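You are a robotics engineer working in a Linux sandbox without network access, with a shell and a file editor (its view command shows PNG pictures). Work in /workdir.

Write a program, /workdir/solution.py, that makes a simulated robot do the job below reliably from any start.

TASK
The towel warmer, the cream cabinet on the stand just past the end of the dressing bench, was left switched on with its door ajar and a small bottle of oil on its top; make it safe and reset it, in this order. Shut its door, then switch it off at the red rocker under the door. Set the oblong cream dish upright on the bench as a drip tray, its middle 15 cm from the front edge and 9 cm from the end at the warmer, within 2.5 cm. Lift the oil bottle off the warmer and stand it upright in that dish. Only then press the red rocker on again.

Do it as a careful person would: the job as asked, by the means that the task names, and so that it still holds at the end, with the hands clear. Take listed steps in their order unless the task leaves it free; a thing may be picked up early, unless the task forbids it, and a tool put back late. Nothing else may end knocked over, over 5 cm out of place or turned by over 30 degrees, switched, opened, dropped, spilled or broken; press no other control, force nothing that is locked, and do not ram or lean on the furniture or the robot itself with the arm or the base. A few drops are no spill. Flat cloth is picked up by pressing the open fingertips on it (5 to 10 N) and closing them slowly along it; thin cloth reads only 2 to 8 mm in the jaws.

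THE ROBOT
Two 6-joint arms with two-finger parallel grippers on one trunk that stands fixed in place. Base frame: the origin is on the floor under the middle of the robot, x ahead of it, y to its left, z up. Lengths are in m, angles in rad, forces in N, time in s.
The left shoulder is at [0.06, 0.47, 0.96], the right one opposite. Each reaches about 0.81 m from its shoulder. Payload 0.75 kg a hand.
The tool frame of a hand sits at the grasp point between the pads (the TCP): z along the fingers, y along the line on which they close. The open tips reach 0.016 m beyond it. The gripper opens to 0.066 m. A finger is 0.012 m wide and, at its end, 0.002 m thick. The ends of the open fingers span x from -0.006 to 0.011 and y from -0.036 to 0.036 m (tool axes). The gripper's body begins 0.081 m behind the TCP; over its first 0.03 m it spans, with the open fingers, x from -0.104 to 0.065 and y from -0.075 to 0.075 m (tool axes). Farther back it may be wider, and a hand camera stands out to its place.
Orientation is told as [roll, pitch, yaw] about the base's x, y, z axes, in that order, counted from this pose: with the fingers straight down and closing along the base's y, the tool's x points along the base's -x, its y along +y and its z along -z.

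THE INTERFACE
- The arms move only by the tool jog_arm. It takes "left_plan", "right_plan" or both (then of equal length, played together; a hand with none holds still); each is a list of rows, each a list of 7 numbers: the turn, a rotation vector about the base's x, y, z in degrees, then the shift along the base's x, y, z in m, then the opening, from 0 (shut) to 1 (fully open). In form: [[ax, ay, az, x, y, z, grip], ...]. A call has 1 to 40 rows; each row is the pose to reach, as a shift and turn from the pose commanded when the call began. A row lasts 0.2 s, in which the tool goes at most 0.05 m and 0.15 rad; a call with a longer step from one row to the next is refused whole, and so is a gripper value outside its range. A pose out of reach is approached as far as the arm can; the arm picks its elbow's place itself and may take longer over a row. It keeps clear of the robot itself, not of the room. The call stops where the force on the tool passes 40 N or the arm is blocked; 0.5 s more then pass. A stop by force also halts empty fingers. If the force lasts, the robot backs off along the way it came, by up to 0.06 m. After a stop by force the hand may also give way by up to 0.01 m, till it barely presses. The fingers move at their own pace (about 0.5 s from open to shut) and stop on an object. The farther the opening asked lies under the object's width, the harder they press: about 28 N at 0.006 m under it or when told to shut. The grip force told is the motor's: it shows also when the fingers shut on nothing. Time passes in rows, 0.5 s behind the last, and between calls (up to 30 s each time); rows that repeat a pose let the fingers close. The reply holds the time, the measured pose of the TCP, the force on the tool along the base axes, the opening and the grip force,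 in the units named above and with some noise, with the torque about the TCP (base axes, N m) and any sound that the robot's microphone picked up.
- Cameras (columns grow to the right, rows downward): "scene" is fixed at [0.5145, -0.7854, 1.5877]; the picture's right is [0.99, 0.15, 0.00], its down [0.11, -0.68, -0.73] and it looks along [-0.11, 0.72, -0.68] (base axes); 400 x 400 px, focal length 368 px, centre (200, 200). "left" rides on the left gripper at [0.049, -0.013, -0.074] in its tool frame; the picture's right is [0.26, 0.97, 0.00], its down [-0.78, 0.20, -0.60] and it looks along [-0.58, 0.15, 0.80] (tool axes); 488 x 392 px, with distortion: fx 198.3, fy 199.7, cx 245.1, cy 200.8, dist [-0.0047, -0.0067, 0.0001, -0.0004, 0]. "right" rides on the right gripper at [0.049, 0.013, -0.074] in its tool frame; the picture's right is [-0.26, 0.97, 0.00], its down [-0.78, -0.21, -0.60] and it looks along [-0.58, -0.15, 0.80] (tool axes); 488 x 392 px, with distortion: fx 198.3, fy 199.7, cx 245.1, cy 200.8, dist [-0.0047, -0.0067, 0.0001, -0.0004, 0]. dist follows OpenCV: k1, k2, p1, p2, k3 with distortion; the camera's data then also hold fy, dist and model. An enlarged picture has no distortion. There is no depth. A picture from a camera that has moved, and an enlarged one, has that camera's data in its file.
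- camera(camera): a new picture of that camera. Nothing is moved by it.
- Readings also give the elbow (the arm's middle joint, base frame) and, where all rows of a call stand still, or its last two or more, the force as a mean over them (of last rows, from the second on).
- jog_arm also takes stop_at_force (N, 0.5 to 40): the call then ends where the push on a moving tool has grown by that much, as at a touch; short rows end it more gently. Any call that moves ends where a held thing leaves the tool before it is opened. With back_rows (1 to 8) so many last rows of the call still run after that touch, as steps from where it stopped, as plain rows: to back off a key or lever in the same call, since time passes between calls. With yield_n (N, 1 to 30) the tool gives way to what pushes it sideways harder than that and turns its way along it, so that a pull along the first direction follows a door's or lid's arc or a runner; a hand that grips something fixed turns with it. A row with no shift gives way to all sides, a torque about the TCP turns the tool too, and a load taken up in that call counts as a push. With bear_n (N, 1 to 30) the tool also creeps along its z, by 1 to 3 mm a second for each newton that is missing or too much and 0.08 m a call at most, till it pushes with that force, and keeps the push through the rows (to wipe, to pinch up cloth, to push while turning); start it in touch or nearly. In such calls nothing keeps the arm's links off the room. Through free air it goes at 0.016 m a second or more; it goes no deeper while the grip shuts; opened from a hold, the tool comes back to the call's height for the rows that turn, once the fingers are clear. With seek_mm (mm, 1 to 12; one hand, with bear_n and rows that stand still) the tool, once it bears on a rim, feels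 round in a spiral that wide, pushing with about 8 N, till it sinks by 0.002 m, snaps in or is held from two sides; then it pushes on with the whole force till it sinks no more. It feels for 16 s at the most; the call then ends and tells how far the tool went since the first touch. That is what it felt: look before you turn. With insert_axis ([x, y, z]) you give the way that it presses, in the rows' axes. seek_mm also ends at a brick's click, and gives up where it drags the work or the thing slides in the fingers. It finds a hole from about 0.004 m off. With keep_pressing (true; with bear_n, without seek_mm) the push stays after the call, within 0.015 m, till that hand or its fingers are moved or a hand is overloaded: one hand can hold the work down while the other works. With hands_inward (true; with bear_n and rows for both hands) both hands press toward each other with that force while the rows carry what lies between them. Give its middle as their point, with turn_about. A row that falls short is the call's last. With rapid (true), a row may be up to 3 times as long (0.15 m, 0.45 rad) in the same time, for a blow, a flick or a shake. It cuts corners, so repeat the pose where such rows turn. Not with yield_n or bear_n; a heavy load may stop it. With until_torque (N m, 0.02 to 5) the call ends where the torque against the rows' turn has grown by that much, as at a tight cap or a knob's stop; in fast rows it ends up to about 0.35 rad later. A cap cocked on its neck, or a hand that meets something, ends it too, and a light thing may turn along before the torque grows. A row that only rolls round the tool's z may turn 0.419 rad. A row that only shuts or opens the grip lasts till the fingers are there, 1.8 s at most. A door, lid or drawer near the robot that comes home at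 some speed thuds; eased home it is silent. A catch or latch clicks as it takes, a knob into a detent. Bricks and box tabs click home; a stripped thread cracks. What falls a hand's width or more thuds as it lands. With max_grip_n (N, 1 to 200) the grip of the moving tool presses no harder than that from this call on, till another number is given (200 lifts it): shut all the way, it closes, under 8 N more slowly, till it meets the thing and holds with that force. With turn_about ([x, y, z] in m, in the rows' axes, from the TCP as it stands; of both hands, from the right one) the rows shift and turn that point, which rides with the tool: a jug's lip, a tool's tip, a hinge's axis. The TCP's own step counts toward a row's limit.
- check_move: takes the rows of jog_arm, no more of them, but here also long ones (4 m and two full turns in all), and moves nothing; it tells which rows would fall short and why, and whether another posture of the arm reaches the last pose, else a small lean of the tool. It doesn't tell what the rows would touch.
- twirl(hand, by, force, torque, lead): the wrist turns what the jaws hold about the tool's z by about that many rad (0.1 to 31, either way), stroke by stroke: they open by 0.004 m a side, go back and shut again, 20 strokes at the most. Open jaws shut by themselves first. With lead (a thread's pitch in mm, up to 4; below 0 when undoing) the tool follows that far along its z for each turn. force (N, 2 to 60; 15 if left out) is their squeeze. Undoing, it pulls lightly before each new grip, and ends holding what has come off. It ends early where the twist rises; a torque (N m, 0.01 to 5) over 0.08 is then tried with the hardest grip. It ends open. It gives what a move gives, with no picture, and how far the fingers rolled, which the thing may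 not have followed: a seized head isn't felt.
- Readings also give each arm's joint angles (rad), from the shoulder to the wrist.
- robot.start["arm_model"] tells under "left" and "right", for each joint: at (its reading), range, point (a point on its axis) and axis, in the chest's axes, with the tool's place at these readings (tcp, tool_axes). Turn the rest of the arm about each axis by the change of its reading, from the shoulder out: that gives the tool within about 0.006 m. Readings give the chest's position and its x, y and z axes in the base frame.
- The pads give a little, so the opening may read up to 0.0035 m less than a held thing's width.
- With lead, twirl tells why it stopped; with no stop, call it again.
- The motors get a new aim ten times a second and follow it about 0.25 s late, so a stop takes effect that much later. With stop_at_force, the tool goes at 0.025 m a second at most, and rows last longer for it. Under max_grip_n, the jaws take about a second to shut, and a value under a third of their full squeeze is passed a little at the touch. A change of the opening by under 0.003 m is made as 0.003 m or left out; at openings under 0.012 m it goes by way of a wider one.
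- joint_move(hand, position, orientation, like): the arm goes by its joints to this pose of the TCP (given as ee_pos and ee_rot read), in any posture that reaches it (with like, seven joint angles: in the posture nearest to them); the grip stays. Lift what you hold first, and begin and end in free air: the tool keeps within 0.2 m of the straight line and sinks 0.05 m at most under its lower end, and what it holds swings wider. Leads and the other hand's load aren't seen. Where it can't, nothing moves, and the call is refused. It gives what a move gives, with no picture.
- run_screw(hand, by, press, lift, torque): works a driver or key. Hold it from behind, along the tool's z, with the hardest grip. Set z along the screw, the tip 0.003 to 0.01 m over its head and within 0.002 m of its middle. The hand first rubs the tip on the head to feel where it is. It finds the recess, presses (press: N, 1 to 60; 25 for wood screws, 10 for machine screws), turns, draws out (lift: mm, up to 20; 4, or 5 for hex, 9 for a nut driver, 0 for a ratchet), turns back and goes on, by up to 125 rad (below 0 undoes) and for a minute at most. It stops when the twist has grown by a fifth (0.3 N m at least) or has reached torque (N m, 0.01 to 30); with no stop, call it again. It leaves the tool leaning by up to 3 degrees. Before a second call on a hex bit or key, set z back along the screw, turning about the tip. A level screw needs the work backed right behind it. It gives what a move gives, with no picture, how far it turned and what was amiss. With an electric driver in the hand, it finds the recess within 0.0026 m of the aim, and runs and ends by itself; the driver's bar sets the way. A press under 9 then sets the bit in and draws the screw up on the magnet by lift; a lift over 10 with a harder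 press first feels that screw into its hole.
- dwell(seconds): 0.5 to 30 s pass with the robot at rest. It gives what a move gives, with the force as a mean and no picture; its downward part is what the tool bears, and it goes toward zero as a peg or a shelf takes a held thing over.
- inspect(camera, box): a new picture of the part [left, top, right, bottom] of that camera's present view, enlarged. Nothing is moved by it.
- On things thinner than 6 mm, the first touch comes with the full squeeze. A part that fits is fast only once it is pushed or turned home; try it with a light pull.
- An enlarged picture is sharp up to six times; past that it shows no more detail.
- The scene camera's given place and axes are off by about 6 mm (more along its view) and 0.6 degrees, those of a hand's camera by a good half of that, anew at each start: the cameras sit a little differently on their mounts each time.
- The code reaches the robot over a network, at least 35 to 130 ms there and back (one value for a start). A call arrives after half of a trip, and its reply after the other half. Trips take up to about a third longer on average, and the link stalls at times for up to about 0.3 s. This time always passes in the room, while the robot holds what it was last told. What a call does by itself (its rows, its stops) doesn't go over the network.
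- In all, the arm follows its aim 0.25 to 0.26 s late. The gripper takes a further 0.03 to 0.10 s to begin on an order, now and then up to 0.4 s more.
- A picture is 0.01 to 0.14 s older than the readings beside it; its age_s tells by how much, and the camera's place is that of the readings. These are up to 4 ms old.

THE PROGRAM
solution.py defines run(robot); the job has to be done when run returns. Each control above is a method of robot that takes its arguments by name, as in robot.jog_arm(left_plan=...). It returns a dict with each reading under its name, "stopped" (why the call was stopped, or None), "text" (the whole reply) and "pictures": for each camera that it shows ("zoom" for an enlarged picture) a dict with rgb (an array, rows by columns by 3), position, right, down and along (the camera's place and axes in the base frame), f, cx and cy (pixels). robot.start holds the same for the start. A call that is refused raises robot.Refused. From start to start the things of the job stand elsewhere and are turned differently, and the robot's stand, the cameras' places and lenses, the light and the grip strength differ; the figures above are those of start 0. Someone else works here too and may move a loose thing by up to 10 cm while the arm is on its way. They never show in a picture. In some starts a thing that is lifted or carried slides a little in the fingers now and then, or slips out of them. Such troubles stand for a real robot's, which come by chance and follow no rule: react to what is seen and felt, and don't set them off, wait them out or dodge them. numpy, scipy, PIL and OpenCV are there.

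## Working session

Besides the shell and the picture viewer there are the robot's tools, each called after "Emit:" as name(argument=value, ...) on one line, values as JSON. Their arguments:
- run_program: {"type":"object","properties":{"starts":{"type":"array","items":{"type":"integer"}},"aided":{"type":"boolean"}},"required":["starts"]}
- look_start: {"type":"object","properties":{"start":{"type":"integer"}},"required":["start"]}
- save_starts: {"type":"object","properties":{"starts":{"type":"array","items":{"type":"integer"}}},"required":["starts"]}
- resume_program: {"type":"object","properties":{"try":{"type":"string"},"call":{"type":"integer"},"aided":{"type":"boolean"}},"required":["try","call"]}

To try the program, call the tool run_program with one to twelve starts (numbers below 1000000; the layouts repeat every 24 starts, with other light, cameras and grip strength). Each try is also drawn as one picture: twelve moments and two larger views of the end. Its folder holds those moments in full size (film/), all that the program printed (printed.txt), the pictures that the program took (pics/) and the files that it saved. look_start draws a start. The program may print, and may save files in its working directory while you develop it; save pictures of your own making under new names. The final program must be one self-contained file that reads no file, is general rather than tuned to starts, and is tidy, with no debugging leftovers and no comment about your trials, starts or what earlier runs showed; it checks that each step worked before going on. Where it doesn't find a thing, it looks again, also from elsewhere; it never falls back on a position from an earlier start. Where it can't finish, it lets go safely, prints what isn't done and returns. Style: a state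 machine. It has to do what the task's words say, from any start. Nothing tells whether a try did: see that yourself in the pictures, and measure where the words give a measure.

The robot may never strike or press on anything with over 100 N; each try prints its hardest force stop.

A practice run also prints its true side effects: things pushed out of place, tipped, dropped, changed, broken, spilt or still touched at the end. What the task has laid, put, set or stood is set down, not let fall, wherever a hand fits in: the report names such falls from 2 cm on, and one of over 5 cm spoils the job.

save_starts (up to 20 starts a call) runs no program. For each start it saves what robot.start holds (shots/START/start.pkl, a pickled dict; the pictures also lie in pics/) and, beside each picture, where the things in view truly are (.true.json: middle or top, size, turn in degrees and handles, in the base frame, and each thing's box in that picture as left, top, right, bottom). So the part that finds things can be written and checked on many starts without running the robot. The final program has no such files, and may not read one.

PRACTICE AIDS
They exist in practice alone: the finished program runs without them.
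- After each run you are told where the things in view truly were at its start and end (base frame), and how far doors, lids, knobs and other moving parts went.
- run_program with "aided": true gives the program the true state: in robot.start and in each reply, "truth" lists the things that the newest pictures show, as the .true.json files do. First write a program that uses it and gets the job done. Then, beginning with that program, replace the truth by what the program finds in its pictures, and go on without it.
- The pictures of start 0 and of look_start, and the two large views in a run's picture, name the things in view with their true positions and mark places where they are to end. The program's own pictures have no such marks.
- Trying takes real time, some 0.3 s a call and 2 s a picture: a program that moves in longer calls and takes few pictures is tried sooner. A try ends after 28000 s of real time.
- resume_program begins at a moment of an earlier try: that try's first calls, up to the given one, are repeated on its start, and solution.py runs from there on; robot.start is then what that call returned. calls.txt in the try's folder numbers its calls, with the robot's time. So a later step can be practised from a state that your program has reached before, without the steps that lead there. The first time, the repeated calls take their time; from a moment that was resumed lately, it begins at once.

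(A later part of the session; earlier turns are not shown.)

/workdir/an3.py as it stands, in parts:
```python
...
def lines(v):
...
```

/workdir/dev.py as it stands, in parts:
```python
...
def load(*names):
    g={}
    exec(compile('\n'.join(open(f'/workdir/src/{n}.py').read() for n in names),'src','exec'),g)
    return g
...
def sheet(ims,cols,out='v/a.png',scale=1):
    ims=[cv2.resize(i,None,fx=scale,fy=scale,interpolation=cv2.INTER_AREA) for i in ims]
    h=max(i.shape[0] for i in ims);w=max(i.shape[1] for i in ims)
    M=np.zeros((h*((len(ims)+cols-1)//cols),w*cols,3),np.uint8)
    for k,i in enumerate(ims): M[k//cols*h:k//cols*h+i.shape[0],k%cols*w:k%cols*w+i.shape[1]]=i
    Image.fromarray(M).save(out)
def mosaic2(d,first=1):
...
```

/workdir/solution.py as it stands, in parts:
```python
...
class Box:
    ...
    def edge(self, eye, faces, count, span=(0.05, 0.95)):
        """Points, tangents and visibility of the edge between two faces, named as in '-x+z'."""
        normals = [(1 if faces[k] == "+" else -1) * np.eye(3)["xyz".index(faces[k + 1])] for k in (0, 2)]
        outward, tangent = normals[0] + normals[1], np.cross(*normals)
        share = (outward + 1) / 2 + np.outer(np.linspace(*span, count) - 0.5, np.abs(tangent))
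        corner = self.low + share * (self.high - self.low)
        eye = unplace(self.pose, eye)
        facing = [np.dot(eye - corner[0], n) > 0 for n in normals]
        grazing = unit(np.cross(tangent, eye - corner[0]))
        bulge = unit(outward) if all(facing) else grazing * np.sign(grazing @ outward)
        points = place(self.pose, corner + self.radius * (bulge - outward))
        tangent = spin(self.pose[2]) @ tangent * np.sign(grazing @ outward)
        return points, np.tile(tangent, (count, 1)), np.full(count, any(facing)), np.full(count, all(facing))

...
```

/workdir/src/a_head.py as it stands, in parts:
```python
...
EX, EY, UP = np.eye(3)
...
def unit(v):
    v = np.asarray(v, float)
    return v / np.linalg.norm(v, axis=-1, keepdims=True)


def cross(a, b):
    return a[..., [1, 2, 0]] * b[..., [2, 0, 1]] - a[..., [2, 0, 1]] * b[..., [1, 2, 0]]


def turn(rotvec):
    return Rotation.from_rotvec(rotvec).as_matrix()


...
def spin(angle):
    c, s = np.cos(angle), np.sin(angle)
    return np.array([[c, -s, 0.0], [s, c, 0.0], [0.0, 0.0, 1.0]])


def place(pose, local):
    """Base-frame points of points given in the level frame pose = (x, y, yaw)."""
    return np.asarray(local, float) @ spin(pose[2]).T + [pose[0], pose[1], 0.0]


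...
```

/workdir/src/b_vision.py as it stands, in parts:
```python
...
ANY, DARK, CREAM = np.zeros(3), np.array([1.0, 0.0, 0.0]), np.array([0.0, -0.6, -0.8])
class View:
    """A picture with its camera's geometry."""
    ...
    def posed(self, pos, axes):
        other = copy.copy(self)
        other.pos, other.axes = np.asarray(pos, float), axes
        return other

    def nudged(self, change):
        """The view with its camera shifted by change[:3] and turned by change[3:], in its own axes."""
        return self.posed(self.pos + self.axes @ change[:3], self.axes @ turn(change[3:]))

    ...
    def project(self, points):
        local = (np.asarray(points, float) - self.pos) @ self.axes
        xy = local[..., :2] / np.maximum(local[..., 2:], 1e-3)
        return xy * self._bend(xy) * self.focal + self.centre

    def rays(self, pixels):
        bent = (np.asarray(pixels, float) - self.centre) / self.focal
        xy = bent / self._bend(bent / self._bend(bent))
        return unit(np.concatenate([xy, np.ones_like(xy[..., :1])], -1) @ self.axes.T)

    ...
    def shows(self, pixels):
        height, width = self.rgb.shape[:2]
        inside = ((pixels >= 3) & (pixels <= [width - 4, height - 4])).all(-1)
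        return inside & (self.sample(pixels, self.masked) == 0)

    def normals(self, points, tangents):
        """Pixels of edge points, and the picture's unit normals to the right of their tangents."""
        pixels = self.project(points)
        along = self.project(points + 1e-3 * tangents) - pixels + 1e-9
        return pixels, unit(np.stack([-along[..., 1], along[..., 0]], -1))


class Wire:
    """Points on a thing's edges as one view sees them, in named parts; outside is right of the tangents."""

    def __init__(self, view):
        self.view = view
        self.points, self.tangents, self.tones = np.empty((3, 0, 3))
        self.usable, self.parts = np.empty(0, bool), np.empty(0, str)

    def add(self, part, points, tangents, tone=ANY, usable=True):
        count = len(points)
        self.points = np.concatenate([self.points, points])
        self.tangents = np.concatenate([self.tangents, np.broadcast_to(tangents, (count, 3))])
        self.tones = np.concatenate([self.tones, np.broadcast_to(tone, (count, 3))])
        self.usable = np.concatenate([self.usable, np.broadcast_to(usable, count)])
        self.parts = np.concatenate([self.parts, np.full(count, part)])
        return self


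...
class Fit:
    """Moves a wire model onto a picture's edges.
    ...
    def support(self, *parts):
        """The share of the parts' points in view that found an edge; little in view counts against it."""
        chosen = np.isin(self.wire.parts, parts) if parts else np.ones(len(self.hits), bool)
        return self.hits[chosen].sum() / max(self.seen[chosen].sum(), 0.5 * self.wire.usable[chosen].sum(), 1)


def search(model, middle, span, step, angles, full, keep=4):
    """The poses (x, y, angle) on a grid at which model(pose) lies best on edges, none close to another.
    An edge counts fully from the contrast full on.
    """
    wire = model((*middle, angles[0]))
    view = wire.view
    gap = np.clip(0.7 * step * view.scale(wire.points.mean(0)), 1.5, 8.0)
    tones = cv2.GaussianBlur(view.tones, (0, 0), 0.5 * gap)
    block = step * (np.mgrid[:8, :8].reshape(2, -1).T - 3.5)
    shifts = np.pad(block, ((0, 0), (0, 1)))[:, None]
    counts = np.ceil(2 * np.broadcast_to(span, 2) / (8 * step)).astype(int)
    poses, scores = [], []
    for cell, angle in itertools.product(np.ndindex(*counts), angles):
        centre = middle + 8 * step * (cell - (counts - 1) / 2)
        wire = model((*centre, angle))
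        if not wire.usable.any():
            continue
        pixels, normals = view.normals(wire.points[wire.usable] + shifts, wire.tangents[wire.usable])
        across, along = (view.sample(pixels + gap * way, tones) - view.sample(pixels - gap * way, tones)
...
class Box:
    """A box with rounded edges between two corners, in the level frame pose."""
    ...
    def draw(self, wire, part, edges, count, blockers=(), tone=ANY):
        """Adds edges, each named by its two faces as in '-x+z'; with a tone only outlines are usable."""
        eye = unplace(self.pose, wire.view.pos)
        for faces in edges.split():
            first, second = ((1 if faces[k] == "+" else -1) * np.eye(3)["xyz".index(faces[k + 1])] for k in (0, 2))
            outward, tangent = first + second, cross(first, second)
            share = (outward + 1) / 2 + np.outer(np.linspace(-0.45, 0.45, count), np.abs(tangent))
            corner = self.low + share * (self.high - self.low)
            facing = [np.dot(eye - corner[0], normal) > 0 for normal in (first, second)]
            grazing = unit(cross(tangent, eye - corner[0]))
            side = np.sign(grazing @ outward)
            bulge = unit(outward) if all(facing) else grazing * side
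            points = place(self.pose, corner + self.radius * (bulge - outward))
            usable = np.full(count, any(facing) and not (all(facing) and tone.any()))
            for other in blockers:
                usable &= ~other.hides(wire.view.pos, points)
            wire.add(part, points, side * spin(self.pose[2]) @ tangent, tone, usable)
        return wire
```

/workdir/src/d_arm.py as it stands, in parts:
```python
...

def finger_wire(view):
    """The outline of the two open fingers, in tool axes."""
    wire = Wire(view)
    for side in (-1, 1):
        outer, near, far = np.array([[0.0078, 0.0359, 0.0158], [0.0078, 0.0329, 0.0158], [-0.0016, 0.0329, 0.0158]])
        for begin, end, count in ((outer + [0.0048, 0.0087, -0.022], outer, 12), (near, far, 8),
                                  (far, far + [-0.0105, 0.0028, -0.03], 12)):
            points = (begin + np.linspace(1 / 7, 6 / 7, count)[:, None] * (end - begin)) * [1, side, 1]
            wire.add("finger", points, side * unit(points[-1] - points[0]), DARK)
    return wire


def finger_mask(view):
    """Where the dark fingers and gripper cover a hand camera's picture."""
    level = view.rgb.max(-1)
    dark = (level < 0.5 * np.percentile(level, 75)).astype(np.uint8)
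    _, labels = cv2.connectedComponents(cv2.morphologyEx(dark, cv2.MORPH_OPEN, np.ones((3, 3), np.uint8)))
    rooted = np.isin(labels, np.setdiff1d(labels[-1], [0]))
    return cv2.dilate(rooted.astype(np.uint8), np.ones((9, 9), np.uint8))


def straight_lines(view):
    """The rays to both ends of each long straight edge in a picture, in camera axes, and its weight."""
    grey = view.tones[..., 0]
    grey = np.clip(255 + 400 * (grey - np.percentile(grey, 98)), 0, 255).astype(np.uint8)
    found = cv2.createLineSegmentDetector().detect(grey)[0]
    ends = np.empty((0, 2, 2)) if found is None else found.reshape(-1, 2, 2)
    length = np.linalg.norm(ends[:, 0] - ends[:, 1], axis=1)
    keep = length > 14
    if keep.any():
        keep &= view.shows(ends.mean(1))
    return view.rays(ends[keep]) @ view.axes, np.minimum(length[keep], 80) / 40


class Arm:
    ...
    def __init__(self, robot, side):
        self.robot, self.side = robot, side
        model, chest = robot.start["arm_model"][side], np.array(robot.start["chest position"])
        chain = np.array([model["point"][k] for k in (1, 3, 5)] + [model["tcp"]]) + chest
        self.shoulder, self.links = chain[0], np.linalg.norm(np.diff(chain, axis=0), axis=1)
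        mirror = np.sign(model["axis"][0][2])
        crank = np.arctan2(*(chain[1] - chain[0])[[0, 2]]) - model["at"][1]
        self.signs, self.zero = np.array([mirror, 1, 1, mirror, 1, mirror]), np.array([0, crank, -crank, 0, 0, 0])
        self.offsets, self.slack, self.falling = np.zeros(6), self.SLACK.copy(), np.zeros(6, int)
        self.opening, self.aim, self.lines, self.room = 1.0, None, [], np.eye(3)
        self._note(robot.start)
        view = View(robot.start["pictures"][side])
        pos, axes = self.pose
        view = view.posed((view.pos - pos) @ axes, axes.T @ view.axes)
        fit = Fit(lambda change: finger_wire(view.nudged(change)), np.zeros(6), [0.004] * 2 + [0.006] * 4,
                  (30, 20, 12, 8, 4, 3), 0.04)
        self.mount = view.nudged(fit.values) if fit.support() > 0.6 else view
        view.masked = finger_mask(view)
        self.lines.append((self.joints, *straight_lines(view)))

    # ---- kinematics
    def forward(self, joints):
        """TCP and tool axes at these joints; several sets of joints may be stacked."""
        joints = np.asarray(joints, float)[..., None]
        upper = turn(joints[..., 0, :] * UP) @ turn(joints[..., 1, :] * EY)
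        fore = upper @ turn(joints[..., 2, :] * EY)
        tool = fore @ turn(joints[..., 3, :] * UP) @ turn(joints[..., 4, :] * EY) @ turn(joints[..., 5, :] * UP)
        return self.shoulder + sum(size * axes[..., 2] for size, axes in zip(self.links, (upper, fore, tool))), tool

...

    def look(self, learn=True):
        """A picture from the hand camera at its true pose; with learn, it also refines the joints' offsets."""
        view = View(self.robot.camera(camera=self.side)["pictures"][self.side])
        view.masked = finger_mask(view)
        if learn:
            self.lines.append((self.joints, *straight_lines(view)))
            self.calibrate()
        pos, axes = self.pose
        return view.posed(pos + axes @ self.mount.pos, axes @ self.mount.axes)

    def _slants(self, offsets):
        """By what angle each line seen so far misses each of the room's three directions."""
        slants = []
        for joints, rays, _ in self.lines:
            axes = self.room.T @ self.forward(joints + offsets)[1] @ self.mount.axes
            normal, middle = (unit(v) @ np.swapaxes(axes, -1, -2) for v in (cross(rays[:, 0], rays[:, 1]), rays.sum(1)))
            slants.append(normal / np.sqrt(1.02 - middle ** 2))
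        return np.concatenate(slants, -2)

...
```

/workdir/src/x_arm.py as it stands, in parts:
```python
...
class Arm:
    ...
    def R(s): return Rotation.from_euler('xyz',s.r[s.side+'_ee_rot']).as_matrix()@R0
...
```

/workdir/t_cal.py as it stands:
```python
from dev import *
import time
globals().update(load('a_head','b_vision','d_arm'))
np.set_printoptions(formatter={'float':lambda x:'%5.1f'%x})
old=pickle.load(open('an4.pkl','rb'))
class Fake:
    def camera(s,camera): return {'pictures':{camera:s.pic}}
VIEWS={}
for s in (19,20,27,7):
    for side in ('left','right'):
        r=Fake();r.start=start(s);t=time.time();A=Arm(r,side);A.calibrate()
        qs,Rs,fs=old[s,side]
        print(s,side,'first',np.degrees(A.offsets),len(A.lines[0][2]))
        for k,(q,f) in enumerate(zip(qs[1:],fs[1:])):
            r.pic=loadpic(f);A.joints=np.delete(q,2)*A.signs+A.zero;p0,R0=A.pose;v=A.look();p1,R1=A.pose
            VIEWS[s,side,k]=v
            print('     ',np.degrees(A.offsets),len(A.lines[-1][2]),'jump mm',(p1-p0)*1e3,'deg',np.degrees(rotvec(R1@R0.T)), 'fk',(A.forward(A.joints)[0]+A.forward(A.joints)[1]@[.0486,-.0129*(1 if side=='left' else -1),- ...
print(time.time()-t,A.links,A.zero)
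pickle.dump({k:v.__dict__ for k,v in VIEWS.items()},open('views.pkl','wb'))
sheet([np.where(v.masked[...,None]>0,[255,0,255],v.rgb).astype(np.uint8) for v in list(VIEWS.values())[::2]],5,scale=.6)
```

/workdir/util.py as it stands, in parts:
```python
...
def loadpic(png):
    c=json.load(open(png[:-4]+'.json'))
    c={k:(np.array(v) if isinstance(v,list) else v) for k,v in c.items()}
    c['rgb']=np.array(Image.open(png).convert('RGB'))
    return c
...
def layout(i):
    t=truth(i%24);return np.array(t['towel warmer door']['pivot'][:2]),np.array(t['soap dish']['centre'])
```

```bash
cd /workdir; python - <<'E'
s=open('src/d_arm.py').read()
a=s.index('def finger_mask');b=s.index('def straight_lines')
s=s[:a]+'''def finger_mask(view, width):
    """Where the fingers, that far apart, cover a picture whose camera is given in tool axes."""
    mask = np.zeros(view.rgb.shape[:2], np.uint8)
    sections = ((0.016, -0.002, 0.008, 0.003), (-0.025, -0.016, 0.017, 0.02), (-0.04, -0.021, 0.02, 0.04),
                (-0.065, -0.03, 0.02, 0.045))
    for side, pair in itertools.product((-1, 1), zip(sections, sections[1:])):
        corners = [(x, side * (width / 2 + y), z) for z, *xs, thick in pair for x in xs for y in (0, thick)]
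        cv2.fillConvexPoly(mask, cv2.convexHull(np.rint(view.project(corners)).astype(np.int32)), 1)
    return cv2.dilate(mask, np.ones((7, 7), np.uint8))


'''+s[b:]
s=s.replace('''        view = View(robot.start["pictures"][side])
        pos, axes = self.pose
        view = view.posed((view.pos - pos) @ axes, axes.T @ view.axes)
        fit = Fit(lambda change: finger_wire(view.nudged(change)), np.zeros(6), [0.004] * 2 + [0.006] * 4,
                  (30, 20, 12, 8, 4, 3), 0.04)
        self.mount = view.nudged(fit.values) if fit.support() > 0.6 else view
        view.masked = finger_mask(view)
        self.lines.append((self.joints, *straight_lines(view)))
''','''        view = self._on_tool(robot.start["pictures"][side])
        fit = Fit(lambda change: finger_wire(view.nudged(change)), np.zeros(6), [0.004] * 2 + [0.006] * 4,
                  (30, 20, 12, 8, 4, 3), 0.04)
        self.nudge = fit.values * (fit.support() > 0.6)
        self.mount = view.nudged(self.nudge)
        self.mount.masked = finger_mask(self.mount, self.width)
        self.lines.append((self.joints, *straight_lines(self.mount)))
''')
s=s.replace('''    def look(self, learn=True):
        """A picture from the hand camera at its true pose; with learn, it also refines the joints' offsets."""
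        view = View(self.robot.camera(camera=self.side)["pictures"][self.side])
        view.masked = finger_mask(view)
''','''    def _on_tool(self, picture):
        view = View(picture)
        pos, axes = self.forward(self.joints)
        return view.posed((view.pos - pos) @ axes, axes.T @ view.axes)

    def look(self, learn=True):
        """A picture from the hand camera at its true pose; with learn, it also refines the joints' offsets."""
        view = self._on_tool(self.robot.camera(camera=self.side)["pictures"][self.side]).nudged(self.nudge)
        view.masked = finger_mask(view, self.width)
''')
s=s.replace("return view.posed(pos + axes @ self.mount.pos, axes @ self.mount.axes)","return view.posed(pos + axes @ view.pos, axes @ view.axes)")
s=s.replace("in a picture, in camera axes, and its weight","in a picture, and its weight").replace("return view.rays(ends[keep]) @ view.axes,","return view.rays(ends[keep]),")
s=s.replace("self.forward(joints + offsets)[1] @ self.mount.axes","self.forward(joints + offsets)[1]")
open('src/d_arm.py','w').write(s)
s=open('src/b_vision.py').read()
s=s.replace("counts = np.ceil(2 * np.broadcast_to(span, 2) / (8 * step)).astype(int)","counts = 1 + (2 * np.broadcast_to(span, 2) / (8 * step)).astype(int)")
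open('src/b_vision.py','w').write(s)
s=open('t_cal.py').read()
s=s.replace("r.pic=loadpic(f);","r.pic=loadpic(f);A.width=0 if (side=='left' and k==0) else .066;").replace("np.where(v.masked[...,None]>0,[255,0,255],v.rgb)","np.clip(v.rgb+v.masked[...,None]*np.array([90,0,90]),0,255)")
open('t_cal.py','w').write(s)
E
python t_cal.py | tail -12
cat > src/c_things.py <<'E'
# ------------------------------------------------------------------ the furniture

WARMER_TOP, BENCH_TOP, STAND_TOP = 1.14, 0.85, 0.8
TRUNK = Box((-0.2373, -0.5985, 0.7762), (0.1783, 0.5985, 0.8384), 0.0)
CAMERA_DOUBT = [0.005, 0.005, 0.008, 0.0105, 0.0105, 0.0105]
FAINT = 0.012


def cabinet(warmer):
    """The warmer's frame has its origin under the door's hinge and its x into the cabinet."""
    return Box((0.03, -0.4094, 0.858), (0.307, 0.0, WARMER_TOP), 0.004, warmer)


def door_leaf(pose):
    return Box((0.002, -0.4146, 0.868), (0.031, 0.003, 1.138), 0.003, pose)


def draw_trunk(wire):
    return TRUNK.draw(wire, "trunk", "+x+z +x-z -x+z +y+z", 45, tone=DARK)


def draw_cabinet(wire, warmer, blockers=()):
    plinth = Box((0.021, -0.416, 0.817), (0.3, 0.0, 0.856), 0.003, warmer)
    cabinet(warmer).draw(wire, "cabinet", "-x+z +x+z +y+z -y+z -x-y +x-y", 20, blockers)
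    return plinth.draw(wire, "cabinet", "-y-z", 15, blockers)


def draw_door(wire, pose, warmer):
    return door_leaf(pose).draw(wire, "door", "-x+z +x+z -x-y +x-y +x-z -x-z", 20, [cabinet(warmer)])


def draw_bench(wire, corner):
    """The bench's frame has its origin under the corner of its front edge and its end at the warmer."""
    top = Box((0.0, -0.4, BENCH_TOP - 0.04), (0.3, 0.0, BENCH_TOP), 0.002, corner)
    return top.draw(top.draw(wire, "front", "-x+z", 30), "end", "+y+z", 30)


class Room:
    """The warmer, its door and the bench as the fixed camera shows them, and that camera's error."""

    def __init__(self, view):
        self.nudge = Fit(lambda nudge: draw_trunk(Wire(view.nudged(nudge))), np.zeros(6), CAMERA_DOUBT,
                         (24, 16, 10, 6, 4, 3), FAINT).values
        level = view.nudged(self.nudge)
        warmer = self._best(lambda pose: draw_cabinet(Wire(level), pose), (0.55, 0.5), (0.25, 0.3), 0.012,
                            np.radians(np.arange(-24, 25, 6)))
        corner = self._best(lambda pose: draw_bench(Wire(level), pose), place(warmer, (-0.11, -0.58, 0))[:2], 0.04,
                            0.006, warmer[2] + np.radians([-2, 0, 2]))
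        door = self._door_guess(level, warmer)

        def model(values):
            nudge, warmer, door, corner = values[:6], values[6:9], values[9], values[10:]
            leaf = warmer - [0, 0, door]
            wire = draw_cabinet(draw_trunk(Wire(view.nudged(nudge))), warmer, [door_leaf(leaf)])
            return draw_bench(draw_door(wire, leaf, warmer), corner)

        start = np.array([*self.nudge, *warmer, door, *corner])
        self.fit = Fit(model, start, CAMERA_DOUBT + [0.05] * 7, (10, 7, 5, 4, 3, 3), FAINT, [0.0] * 6 + list(start[6:]))
        self.nudge, self.warmer, self.corner = self.fit.values[:6], self.fit.values[6:9], self.fit.values[10:]
        self.door = self.fit.values[9]
        self.found = min(self.fit.support(part) for part in ("cabinet", "door", "front", "end")) > 0.45

    @staticmethod
    def _best(model, middle, span, step, yaws):
        fits = [Fit(model, pose, [0.02, 0.02, 0.05], (10, 6, 4), FAINT)
                for pose in search(model, np.array(middle), span, step, yaws, 0.04)]
        return max(fits, key=Fit.support).values

    @staticmethod
    def _door_guess(view, warmer):
        angles = np.radians(np.arange(0, 110, 1.0))
        pose = search(lambda pose: draw_door(Wire(view), pose, warmer), warmer[:2], 0, 0.004, warmer[2] - angles, 0.04, 1)
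        return warmer[2] - pose[0][2]

    def door_angle(self, view):
        """How far the door stands open in a later picture, or None if it does not show."""
        fit = Fit(lambda angle: draw_door(Wire(view), self.warmer - [0, 0, angle[0]], self.warmer),
                  [self._door_guess(view, self.warmer)], [0.05], (6, 4, 3), FAINT)
        return fit.values[0] if fit.support() > 0.35 else None


E
cat > t_room.py <<'E'
from dev import *
import time,sys
globals().update(load('a_head','b_vision','c_things'))
ims=[]
np.set_printoptions(formatter={'float':lambda x:'%6.1f'%x})
for d in sorted(glob.glob('runs/006_*'))+sorted(glob.glob('runs/008_*')):
    s=int(d.split('start')[1]);v=View(mosaic2(d));t=time.time();R=Room(v);p=layout(s)[0]
    print(s,(R.warmer[:2]-p)*1e3,(R.corner[:2]-p-[-.113,-.58])*1e3,np.degrees([R.warmer[2],R.corner[2],R.door]),[round(float(R.fit.support(k)),2) for k in ('trunk','cabinet','door','front','end')],R.found,round(time.time()-t,1))
    w=R.fit.wire;ims.append(draw((w.view,w.points,0,0,w.usable),R.fit))
sheet(ims[:12],4,scale=.5,out='v/b.png')
E
python t_room.py
```

```text
      [ -0.4  -0.0  -0.0   0.9  -0.5  -2.8] 85 jump mm [  2.0  -2.9   0.6] deg [ -0.3  -0.2  -0.1] fk [ -0.5  -0.5  -0.5]
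      [ -0.6  -0.0  -0.0   0.9  -0.6  -2.9] 95 jump mm [  1.2  -0.7   0.2] deg [ -0.0  -0.1  -0.1] fk [ -0.6  -0.7  -0.3]
7 left first [ -0.1  -0.0  -0.0   2.9  -0.1   0.3] 92
      [ -0.2  -0.0  -0.0   2.4  -0.1   0.0] 43 jump mm [ -0.2  -0.1  -0.2] deg [ -0.4   0.3   0.4] fk [  0.2  -0.0  -0.1]
      [ -0.2   0.0   0.0   2.4  -0.0  -0.0] 57 jump mm [  0.0   0.0  -0.8] deg [  0.0   0.1   0.0] fk [ -0.0  -0.2  -0.2]
      [ -0.6   0.0   0.0   2.8   0.0  -0.4] 71 jump mm [ -3.1  -3.2  -0.4] deg [ -0.0   0.1  -0.6] fk [  0.3   0.1   0.5]
7 right first [  0.3  -0.3  -0.3  -1.5  -1.1  -2.1] 123
      [  0.3  -0.3  -0.3  -1.7  -1.2  -2.2] 72 jump mm [  0.4  -0.1   0.1] deg [ -0.2  -0.2   0.2] fk [ -0.7   0.1   0.3]
      [  0.4  -0.3  -0.3  -1.6  -1.1  -2.1] 89 jump mm [ -0.4   0.6  -0.3] deg [  0.1   0.1  -0.0] fk [ -0.8   0.2   0.3]
      [  0.4  -0.3  -0.3  -1.7  -1.2  -2.1] 76 jump mm [ -0.1   0.2   0.4] deg [  0.0  -0.1   0.0] fk [ -0.5  -0.3  -0.3]
      [  0.8  -0.3  -0.3  -1.7  -1.1  -1.8] 78 jump mm [ -3.5   2.3   0.3] deg [  0.1   0.1   0.2] fk [ -0.5   0.1  -0.1]
0.2629706859588623 [  0.3   0.3   0.2] [  0.0   0.2  -0.2   0.0   0.0   0.0]
10 [  -0.8   -0.8] [  -3.9   -2.2] [  -0.5    0.2   24.5] [0.81, 0.79, 0.99, 0.8, 0.9] True 2.0
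12 [  -2.9   -3.0] [  -0.7   -2.4] [  -0.1   -0.1   24.5] [0.81, 0.77, 1.0, 1.0, 1.0] True 1.9
13 [  -4.9  -14.6] [  -2.2   -5.7] [  -0.9   -0.0   24.2] [0.58, 0.74, 0.8, 1.0, 1.0] True 1.8
18 [   0.2    0.7] [   0.5   -1.0] [  -1.0    0.0   23.9] [0.78, 0.56, 0.98, 1.0, 1.0] True 1.9
19 [  -1.7   -0.6] [   0.1    1.1] [  -0.0   -0.0   24.9] [0.8, 0.59, 0.99, 1.0, 1.0] True 1.9
2 [   1.6   -3.6] [  -0.7   -5.6] [  -0.4   -0.1   24.7] [0.8, 0.79, 0.84, 1.0, 0.93] True 1.8
20 [   0.0    3.6] [  -1.2    2.3] [  -0.3    0.1   24.8] [0.81, 0.88, 0.79, 1.0, 1.0] True 1.8
27 [  -4.5   -9.3] [  -0.4   -0.1] [  -0.1   -0.1   24.5] [0.91, 0.84, 0.91, 1.0, 1.0] True 2.0
30 [  -6.6  -11.4] [  -2.4   -3.8] [  -0.1   -0.1   24.5] [0.72, 0.74, 0.91, 0.93, 1.0] True 1.9
35 [  -0.9    1.3] [  -0.5    1.3] [   0.0    0.0   24.8] [0.82, 0.79, 0.98, 1.0, 1.0] True 1.9
37 [  -4.5   -5.8] [  -1.4    3.9] [  -0.8    0.0   24.4] [0.73, 0.58, 0.83, 1.0, 1.0] True 1.9
7 [   2.0    0.7] [   0.1    0.0] [  -0.4   -0.1   24.7] [0.82, 0.8, 0.92, 1.0, 1.0] True 1.9
19 [  -1.7   -0.7] [   0.1    1.1] [  -0.0   -0.0   24.9] [0.81, 0.59, 0.99, 1.0, 1.0] True 1.9
20 [   0.0    3.6] [  -1.2    2.3] [  -0.3    0.1   24.8] [0.81, 0.88, 0.79, 1.0, 1.0] True 2.0
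27 [  -4.5   -9.3] [  -0.4   -0.1] [  -0.1   -0.1   24.5] [0.91, 0.84, 0.9, 1.0, 1.0] True 1.9
7 [   1.9    0.6] [   0.1   -0.1] [  -0.3   -0.1   24.7] [0.82, 0.81, 0.93, 1.0, 1.0] True 1.9
```

View /workdir/v/a.png

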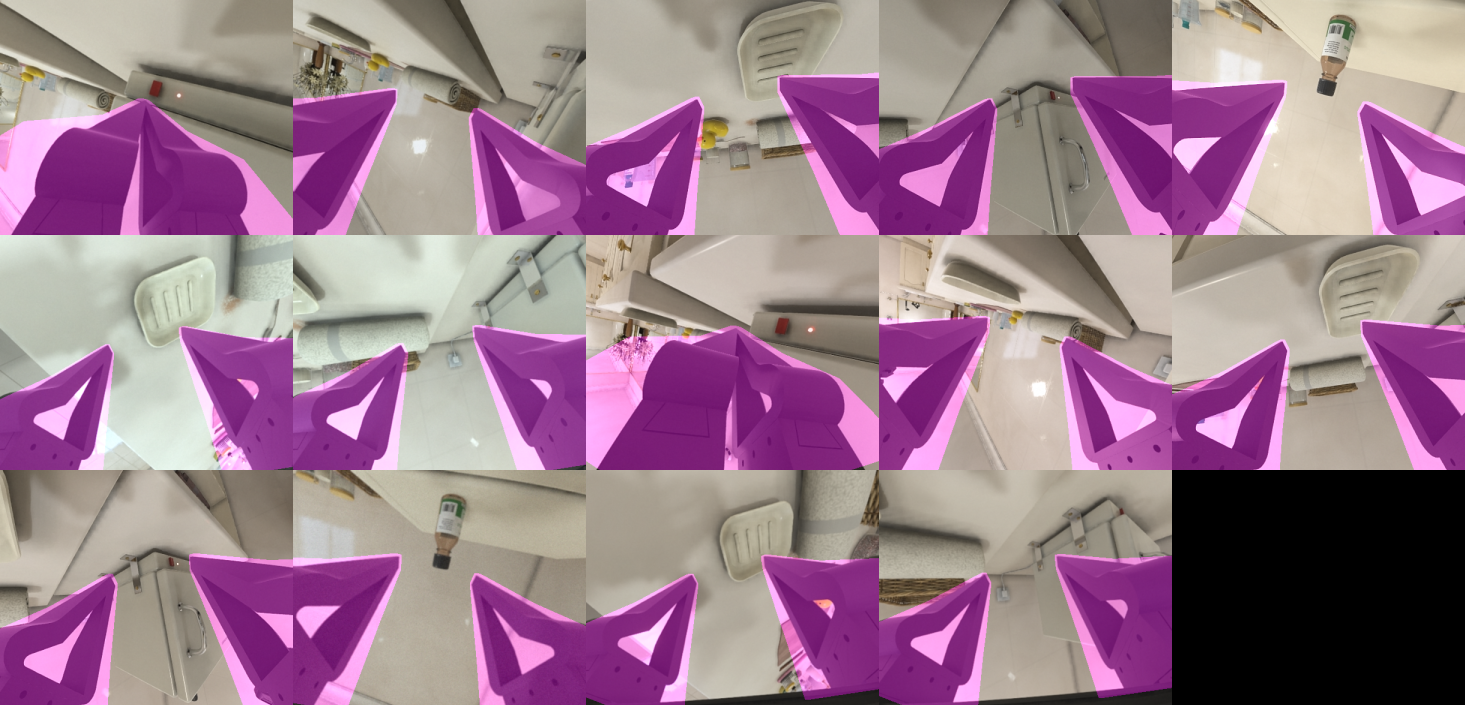

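View /workdir/v/b.png

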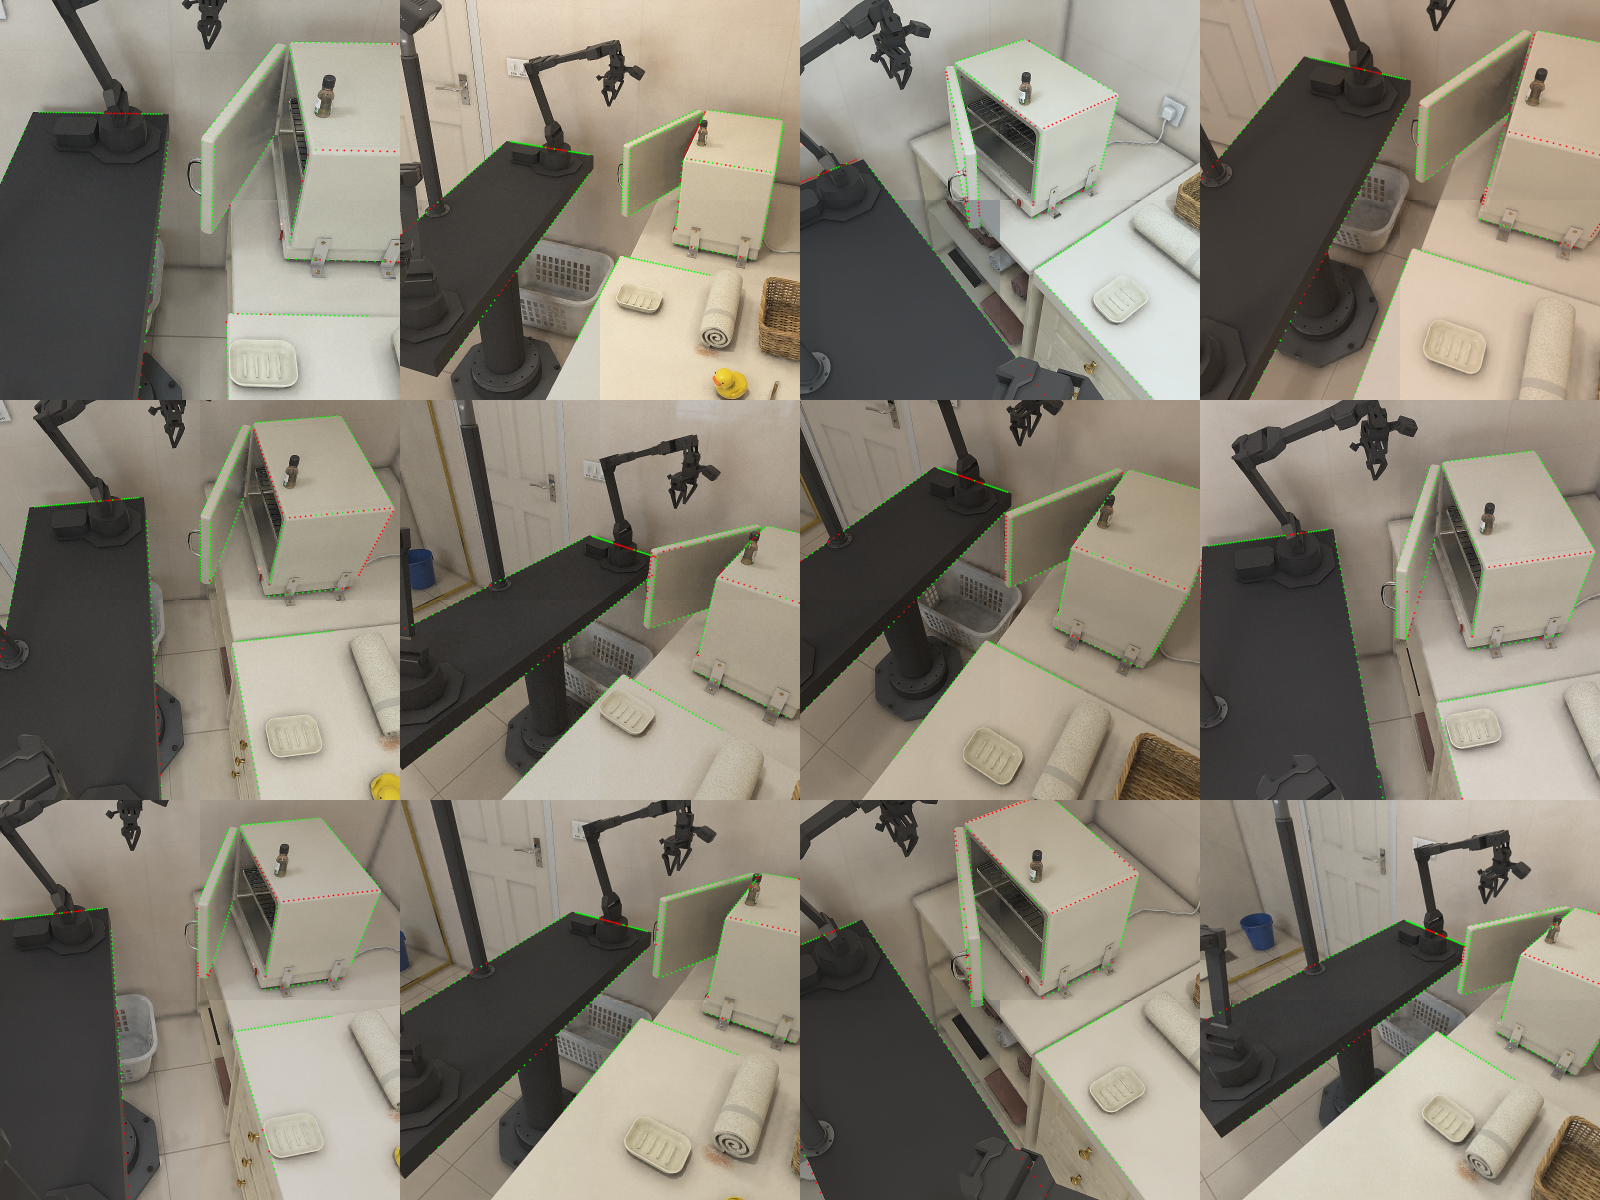

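```bash
cd /workdir; python - <<'E'
s=open('src/b_vision.py').read()
s=s.replace('''    """Points on a thing's edges as one view sees them, in named parts; outside is right of the tangents."""''','''    """Points on a thing's edges as one view sees them, in named parts."""''')
s=s.replace('''    def add(self, part, points, tangents, tone=ANY, usable=True):
        count = len(points)
''','''    def add(self, part, points, tangents, outward, tone=ANY, usable=True):
        """Adds points, their tangents turned so that in the picture the outside lies to their right."""
        count = len(points)
        tangents = tangents * np.sign((cross(points - self.view.pos, tangents) * outward).sum(1, keepdims=True))
''')
s=s.replace("np.broadcast_to(tangents, (count, 3))])","tangents])")
s=s.replace('''            side = np.sign(grazing @ outward)
            bulge = unit(outward) if all(facing) else grazing * side
''','''            bulge = unit(outward) if all(facing) else grazing * np.sign(grazing @ outward)
''')
s=s.replace("wire.add(part, points, side * spin(self.pose[2]) @ tangent, tone, usable)","wire.add(part, points, spin(self.pose[2]) @ tangent, spin(self.pose[2]) @ outward, tone, usable)")
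open('src/b_vision.py','w').write(s)
s=open('src/d_arm.py').read()
a=s.index('def finger_wire');b=s.index('def finger_mask')
s=s[:a]+'''def finger_wire(view):
    """The outline of the two open fingers, in tool axes."""
    wire = Wire(view)
    outer, near, far = np.array([[0.0078, 0.0359, 0.0158], [0.0078, 0.0329, 0.0158], [-0.0016, 0.0329, 0.0158]])
    edges = ((outer + [0.0048, 0.0087, -0.022], outer, EY, 12), (near, far, UP, 8),
             (far, far + [-0.0105, 0.0028, -0.03], -EY, 12))
    for mirror, (begin, end, outward, count) in itertools.product(([1, -1, 1], [1, 1, 1]), edges):
        points = begin + np.linspace(1 / 7, 6 / 7, count)[:, None] * (end - begin)
        wire.add("finger", points * mirror, unit(end - begin) * mirror, outward * mirror, DARK)
    return wire


'''+s[b:]
open('src/d_arm.py','w').write(s)
E
python t_cal.py | tail -4
cat >> dev.py <<'E'
def dw(fit,scale=1,img=None):
    w=fit.wire;return draw((w.view,w.points,0,0,fit.seen),fit,img,scale)
def crop(fit,size=300,pad=1.35):
    w=fit.wire;px=w.view.project(w.points[w.usable]);c=(px.min(0)+px.max(0))/2;h=max(np.ptp(px,axis=0).max()*pad/2,8);k=size/2/h
    im=cv2.warpAffine(w.view.rgb,np.array([[k,0,size/2-k*c[0]],[0,k,size/2-k*c[1]]]),(size,size),flags=cv2.INTER_CUBIC)
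    for p,u,hit in zip((w.view.project(w.points)-c)*k+size/2,fit.seen,fit.hits):
        if u: cv2.circle(im,(int(p[0]*16),int(p[1]*16)),20,(0,255,0) if hit else (255,0,0),-1,cv2.LINE_AA,4)
    return im
def bundle(g,model,D0,SD,views,starts,spread,faint=.012,its=5,reaches=(12,8,5,4,3)):
    names=list(D0);D=dict(D0);C=[np.array(s,float) for s in starts];spread=np.array(spread);m=len(spread);n=len(names);N=n+m*len(views)
    for it in range(its):
        fits=[g['Fit'](lambda c:model(v,c,D),C[k],spread,reaches if it<2 else (4,3),faint,starts[k]) for k,v in enumerate(views)];C=[f.values for f in fits]
        J=[];O=[];W=[]
        for k,v in enumerate(views):
            w=model(v,C[k],D);px,nr=w.view.normals(w.points,w.tangents);off,con=g['find_edges'](w.view,px,nr,w.tones,max(7-2*it,3));j=np.zeros((len(px),N))
            for i,nm in enumerate(names):
                D2=dict(D);D2[nm]+=1e-6;w2=model(v,C[k],D2);j[:,i]=((w2.view.project(w2.points)-px)*nr).sum(1)*1e6
            for i in range(m):
                c=C[k].copy();c[i]+=1e-6;w2=model(v,c,D);j[:,n+m*k+i]=((w2.view.project(w2.points)-px)*nr).sum(1)*1e6
            J.append(j);O.append(off);W.append(w.usable&w.view.shows(px)&(con>faint))
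        J=np.vstack(J);O=np.concatenate(O);W=np.concatenate(W);miss=O
        sig=np.r_[np.broadcast_to(SD,n),np.tile(spread,len(views))];cur=np.r_[[D[a]-D0[a] for a in names],np.concatenate(C)-np.concatenate(starts)]
        for wd in (5,3,2,1.5,1,1,1):
            ww=W/(1+(miss/wd)**2)**2*.25
            st=np.linalg.solve((J.T*ww)@J+np.diag(1/sig**2),(J.T*ww)@O-cur/sig**2);miss=O-J@st
        for i,nm in enumerate(names): D[nm]+=st[i]
        C=[C[k]+st[n+m*k:n+m*k+m] for k in range(len(views))]
    print({k:round(float(v),4) for k,v in D.items()},[round(float(f.support()),2) for f in fits],np.median(abs(miss[W])))
    return D,np.array(C),fits
E
cat > ba3.py <<'E'
from dev import *
g=load('a_head','b_vision','c_things');globals().update(g)
VS={}
for k,d in pickle.load(open('views.pkl','rb')).items():
    v=View.__new__(View);v.__dict__=d;VS[k]=v
def bottle(view,c,D):
    foot=np.array(c[:3]);axis=turn([c[3],c[4],0])@UP;wire=Wire(view)
    sight=view.pos-foot;near=sight-axis*(sight@axis);far=np.linalg.norm(near);near/=far;side=cross(axis,near)
    for part,(h0,r0),(h1,r1),n,tone in (('body',(.005,D['rb']),(.045,D['rb']),10,ANY),('body',(.052,D['rs0']),(.058,D['rs1']),3,DARK),('cap',(.068,D['rc0']),(.080,D['rc1']),5,DARK)):
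        h,r=np.linspace((h0,r0),(h1,r1),n).T[...,None];cos=(r+(sight@axis-h)*(r1-r0)/(h1-h0))/far
        for s in (-1,1):
            out=cos*near+s*np.sqrt(1-cos**2)*side
            wire.add(part,foot+h*axis+r*out,unit((h1-h0)*axis+(r1-r0)*out),out,tone)
    for part,h,r,up in (('cap',D['ht'],D['rt'],1),('body',0,D['rf'],-1)):
        a=np.linspace(-.8,.8,6)[:,None];s=-np.sign((sight@axis-h)*up);out=s*np.cos(a)*near+np.sin(a)*side
        wire.add(part,foot+h*axis+r*out,cross(axis,out),up*axis,DARK)
    return wire
S=(19,20,27,7)
vs=[VS[s,'left',1] for s in S];st=[[*(layout(s)[0]+[.067,-.298]),1.14,0,0] for s in S]
D,C,fits=bundle(g,bottle,dict(rb=.016,rs0=.015,rs1=.011,rc0=.012,rc1=.012,ht=.083,rt=.011,rf=.014),[.001,.002,.002,.001,.001,.0001,.002,.002],vs,st,[.01,.01,.01,.02,.02],reaches=(20,12,8,5,4,3))
print((C-st)*1e3);ims=[crop(f,400) for f in fits]
def dish(view,c,D):
    axes=turn([c[4],c[5],0])@spin(c[3]);r=D['r'];half=np.array([D['a']-r,D['b']-r,0]);P=[];N=[]
    a=np.r_[np.zeros(3),np.linspace(.2,1.37,4),np.full(5,np.pi/2)]
    share=np.ones((12,3));share[:3,1]=[.17,.5,.83];share[7:,0]=[.9,.7,.5,.3,.1]
    n=np.c_[np.cos(a),np.sin(a),0*a];m=np.array([[1,1,1],[1,-1,1],[-1,1,1],[-1,-1,1]])[:,None]
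    P=((share*half+r*n)*m).reshape(-1,3)+[0,0,.024];N=(n*m).reshape(-1,3)
    eye=(view.pos-c[:3])@axes-P
    dep=np.array([0,.002,.008,.014,.02,.024]);ins=np.array([0,0,D['i1'],D['i2'],D['i3'],D['i4']])
    k=(np.outer((eye*N).sum(1),dep)-np.outer(eye[:,2],ins)).argmax(1)
    P=P-ins[k,None]*N-dep[k,None]*UP
    return Wire(view).add('rim',P@axes.T+c[:3],cross(UP,N)@axes.T,N@axes.T,CREAM)
vs=[VS[s,'right',k] for s in S for k in (0,1)];st=[[*layout(s)[1][:2],.85,0,0,0] for s in S for k in (0,1)]
for s in (10,13,19,27,30,37,2,7,12,18,20,35):
    v=View(mosaic2(f'runs/006_start{s}'));vs.append(v.nudged(pickle.load(open('ba.pkl','rb'))[1][s]));st.append([*layout(s)[1][:2],.85,0,0,0])
D,C,fits=bundle(g,dish,dict(a=.0625,b=.045,r=.026,i1=.002,i2=.005,i3=.009,i4=.014),[.0001,.0005,.003,.003,.003,.003,.003],vs,st,[.008,.008,.004,.03,.01,.01],faint=.008,reaches=(16,12,8,5,4,3))
print(((C-st)*1e3).round(1));ims+=[crop(f,400) for f in fits[:12]]
sheet(ims,4)
E
python ba3.py
```

```text
      [  0.4  -0.3  -0.3  -1.6  -1.1  -2.1] 89 jump mm [ -0.4   0.6  -0.3] deg [  0.1   0.1  -0.0] fk [ -0.8   0.2   0.3]
      [  0.4  -0.3  -0.3  -1.7  -1.2  -2.1] 76 jump mm [ -0.1   0.2   0.4] deg [  0.0  -0.1   0.0] fk [ -0.5  -0.3  -0.3]
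      [  0.8  -0.3  -0.3  -1.7  -1.1  -1.8] 78 jump mm [ -3.5   2.3   0.3] deg [  0.1   0.1   0.2] fk [ -0.5   0.1  -0.1]
0.3456728458404541 [  0.3   0.3   0.2] [  0.0   0.2  -0.2   0.0   0.0   0.0]
{'rb': 0.0162, 'rs0': 0.0122, 'rs1': 0.0098, 'rc0': 0.0114, 'rc1': 0.0114, 'ht': 0.083, 'rt': 0.0111, 'rf': 0.0139} [1.0, 0.98, 0.98, 0.96] 0.20736955649247235
[[  0.0859 -13.1309   1.0386  -1.4963   2.1418]
 [  5.3133   6.9138   4.503   -0.1975   1.2557]
 [  2.1767   0.4156  -1.5591   2.1809  -0.1   ]
 [  6.1363   9.0714   0.8987   4.6608   1.4815]]
{'a': 0.0625, 'b': 0.0444, 'r': 0.0265, 'i1': 0.0016, 'i2': 0.005, 'i3': 0.0065, 'i4': 0.014} [0.69, 0.74, 0.42, 0.45, 0.68, 0.9, 0.48, 0.36, 0.5, 0.54, 0.5, 0.77, 0.46, 0.48, 0.44, 0.75, 0.65, 0.48, 0.69, 0.56] 0.2863756243571473
[[-2.9  1.8 -2.  -3.1 -0.3 -0.1]
 [-1.3  2.9 -2.5  2.1 -3.2 -4.2]
 [ 2.   2.5 -4.   5.  -0.4  4. ]
 [ 1.5  4.6 -2.2  3.9  0.5  0.3]
 [ 0.7  4.2 -1.6 -4.5  0.1 -0.1]
 [ 2.9  3.1 -2.7 -6.1 -2.4 -1.4]
 [11.9 -2.3  2.   2.4 -0.2  1.1]
 [ 0.9 -2.7 -0.6 -3.8 -0.2 -0.3]
 [ 3.1 -2.  -0.1  0.3  0.2  0.6]
 [ 0.4  2.6 -0.4 -0.3 -0.4  1.5]
 [ 3.7  2.4 -0.1  1.3 -0.2  0.3]
 [-0.5 -2.1 -0.3  0.3  0.6  0.2]
 [ 4.5  3.4  0.4  1.8 -0.3  0.2]
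 [ 6.5  2.1  0.8  3.1 -0.1  0.3]
 [ 1.4  0.5 -0.3  3.9 -0.  -0.2]
 [ 1.5  0.2 -0.1  2.6  0.5 -0.2]
 [ 1.4 -0.7 -0.3 -1.7  1.   0.4]
 [ 1.6  3.4  0.1  2.7 -0.4 -0.3]
 [ 1.   2.8 -1.3  3.6 -0.8 -1. ]
 [ 1.1  9.  -0.3  7.  -0.3 -1.2]]
```

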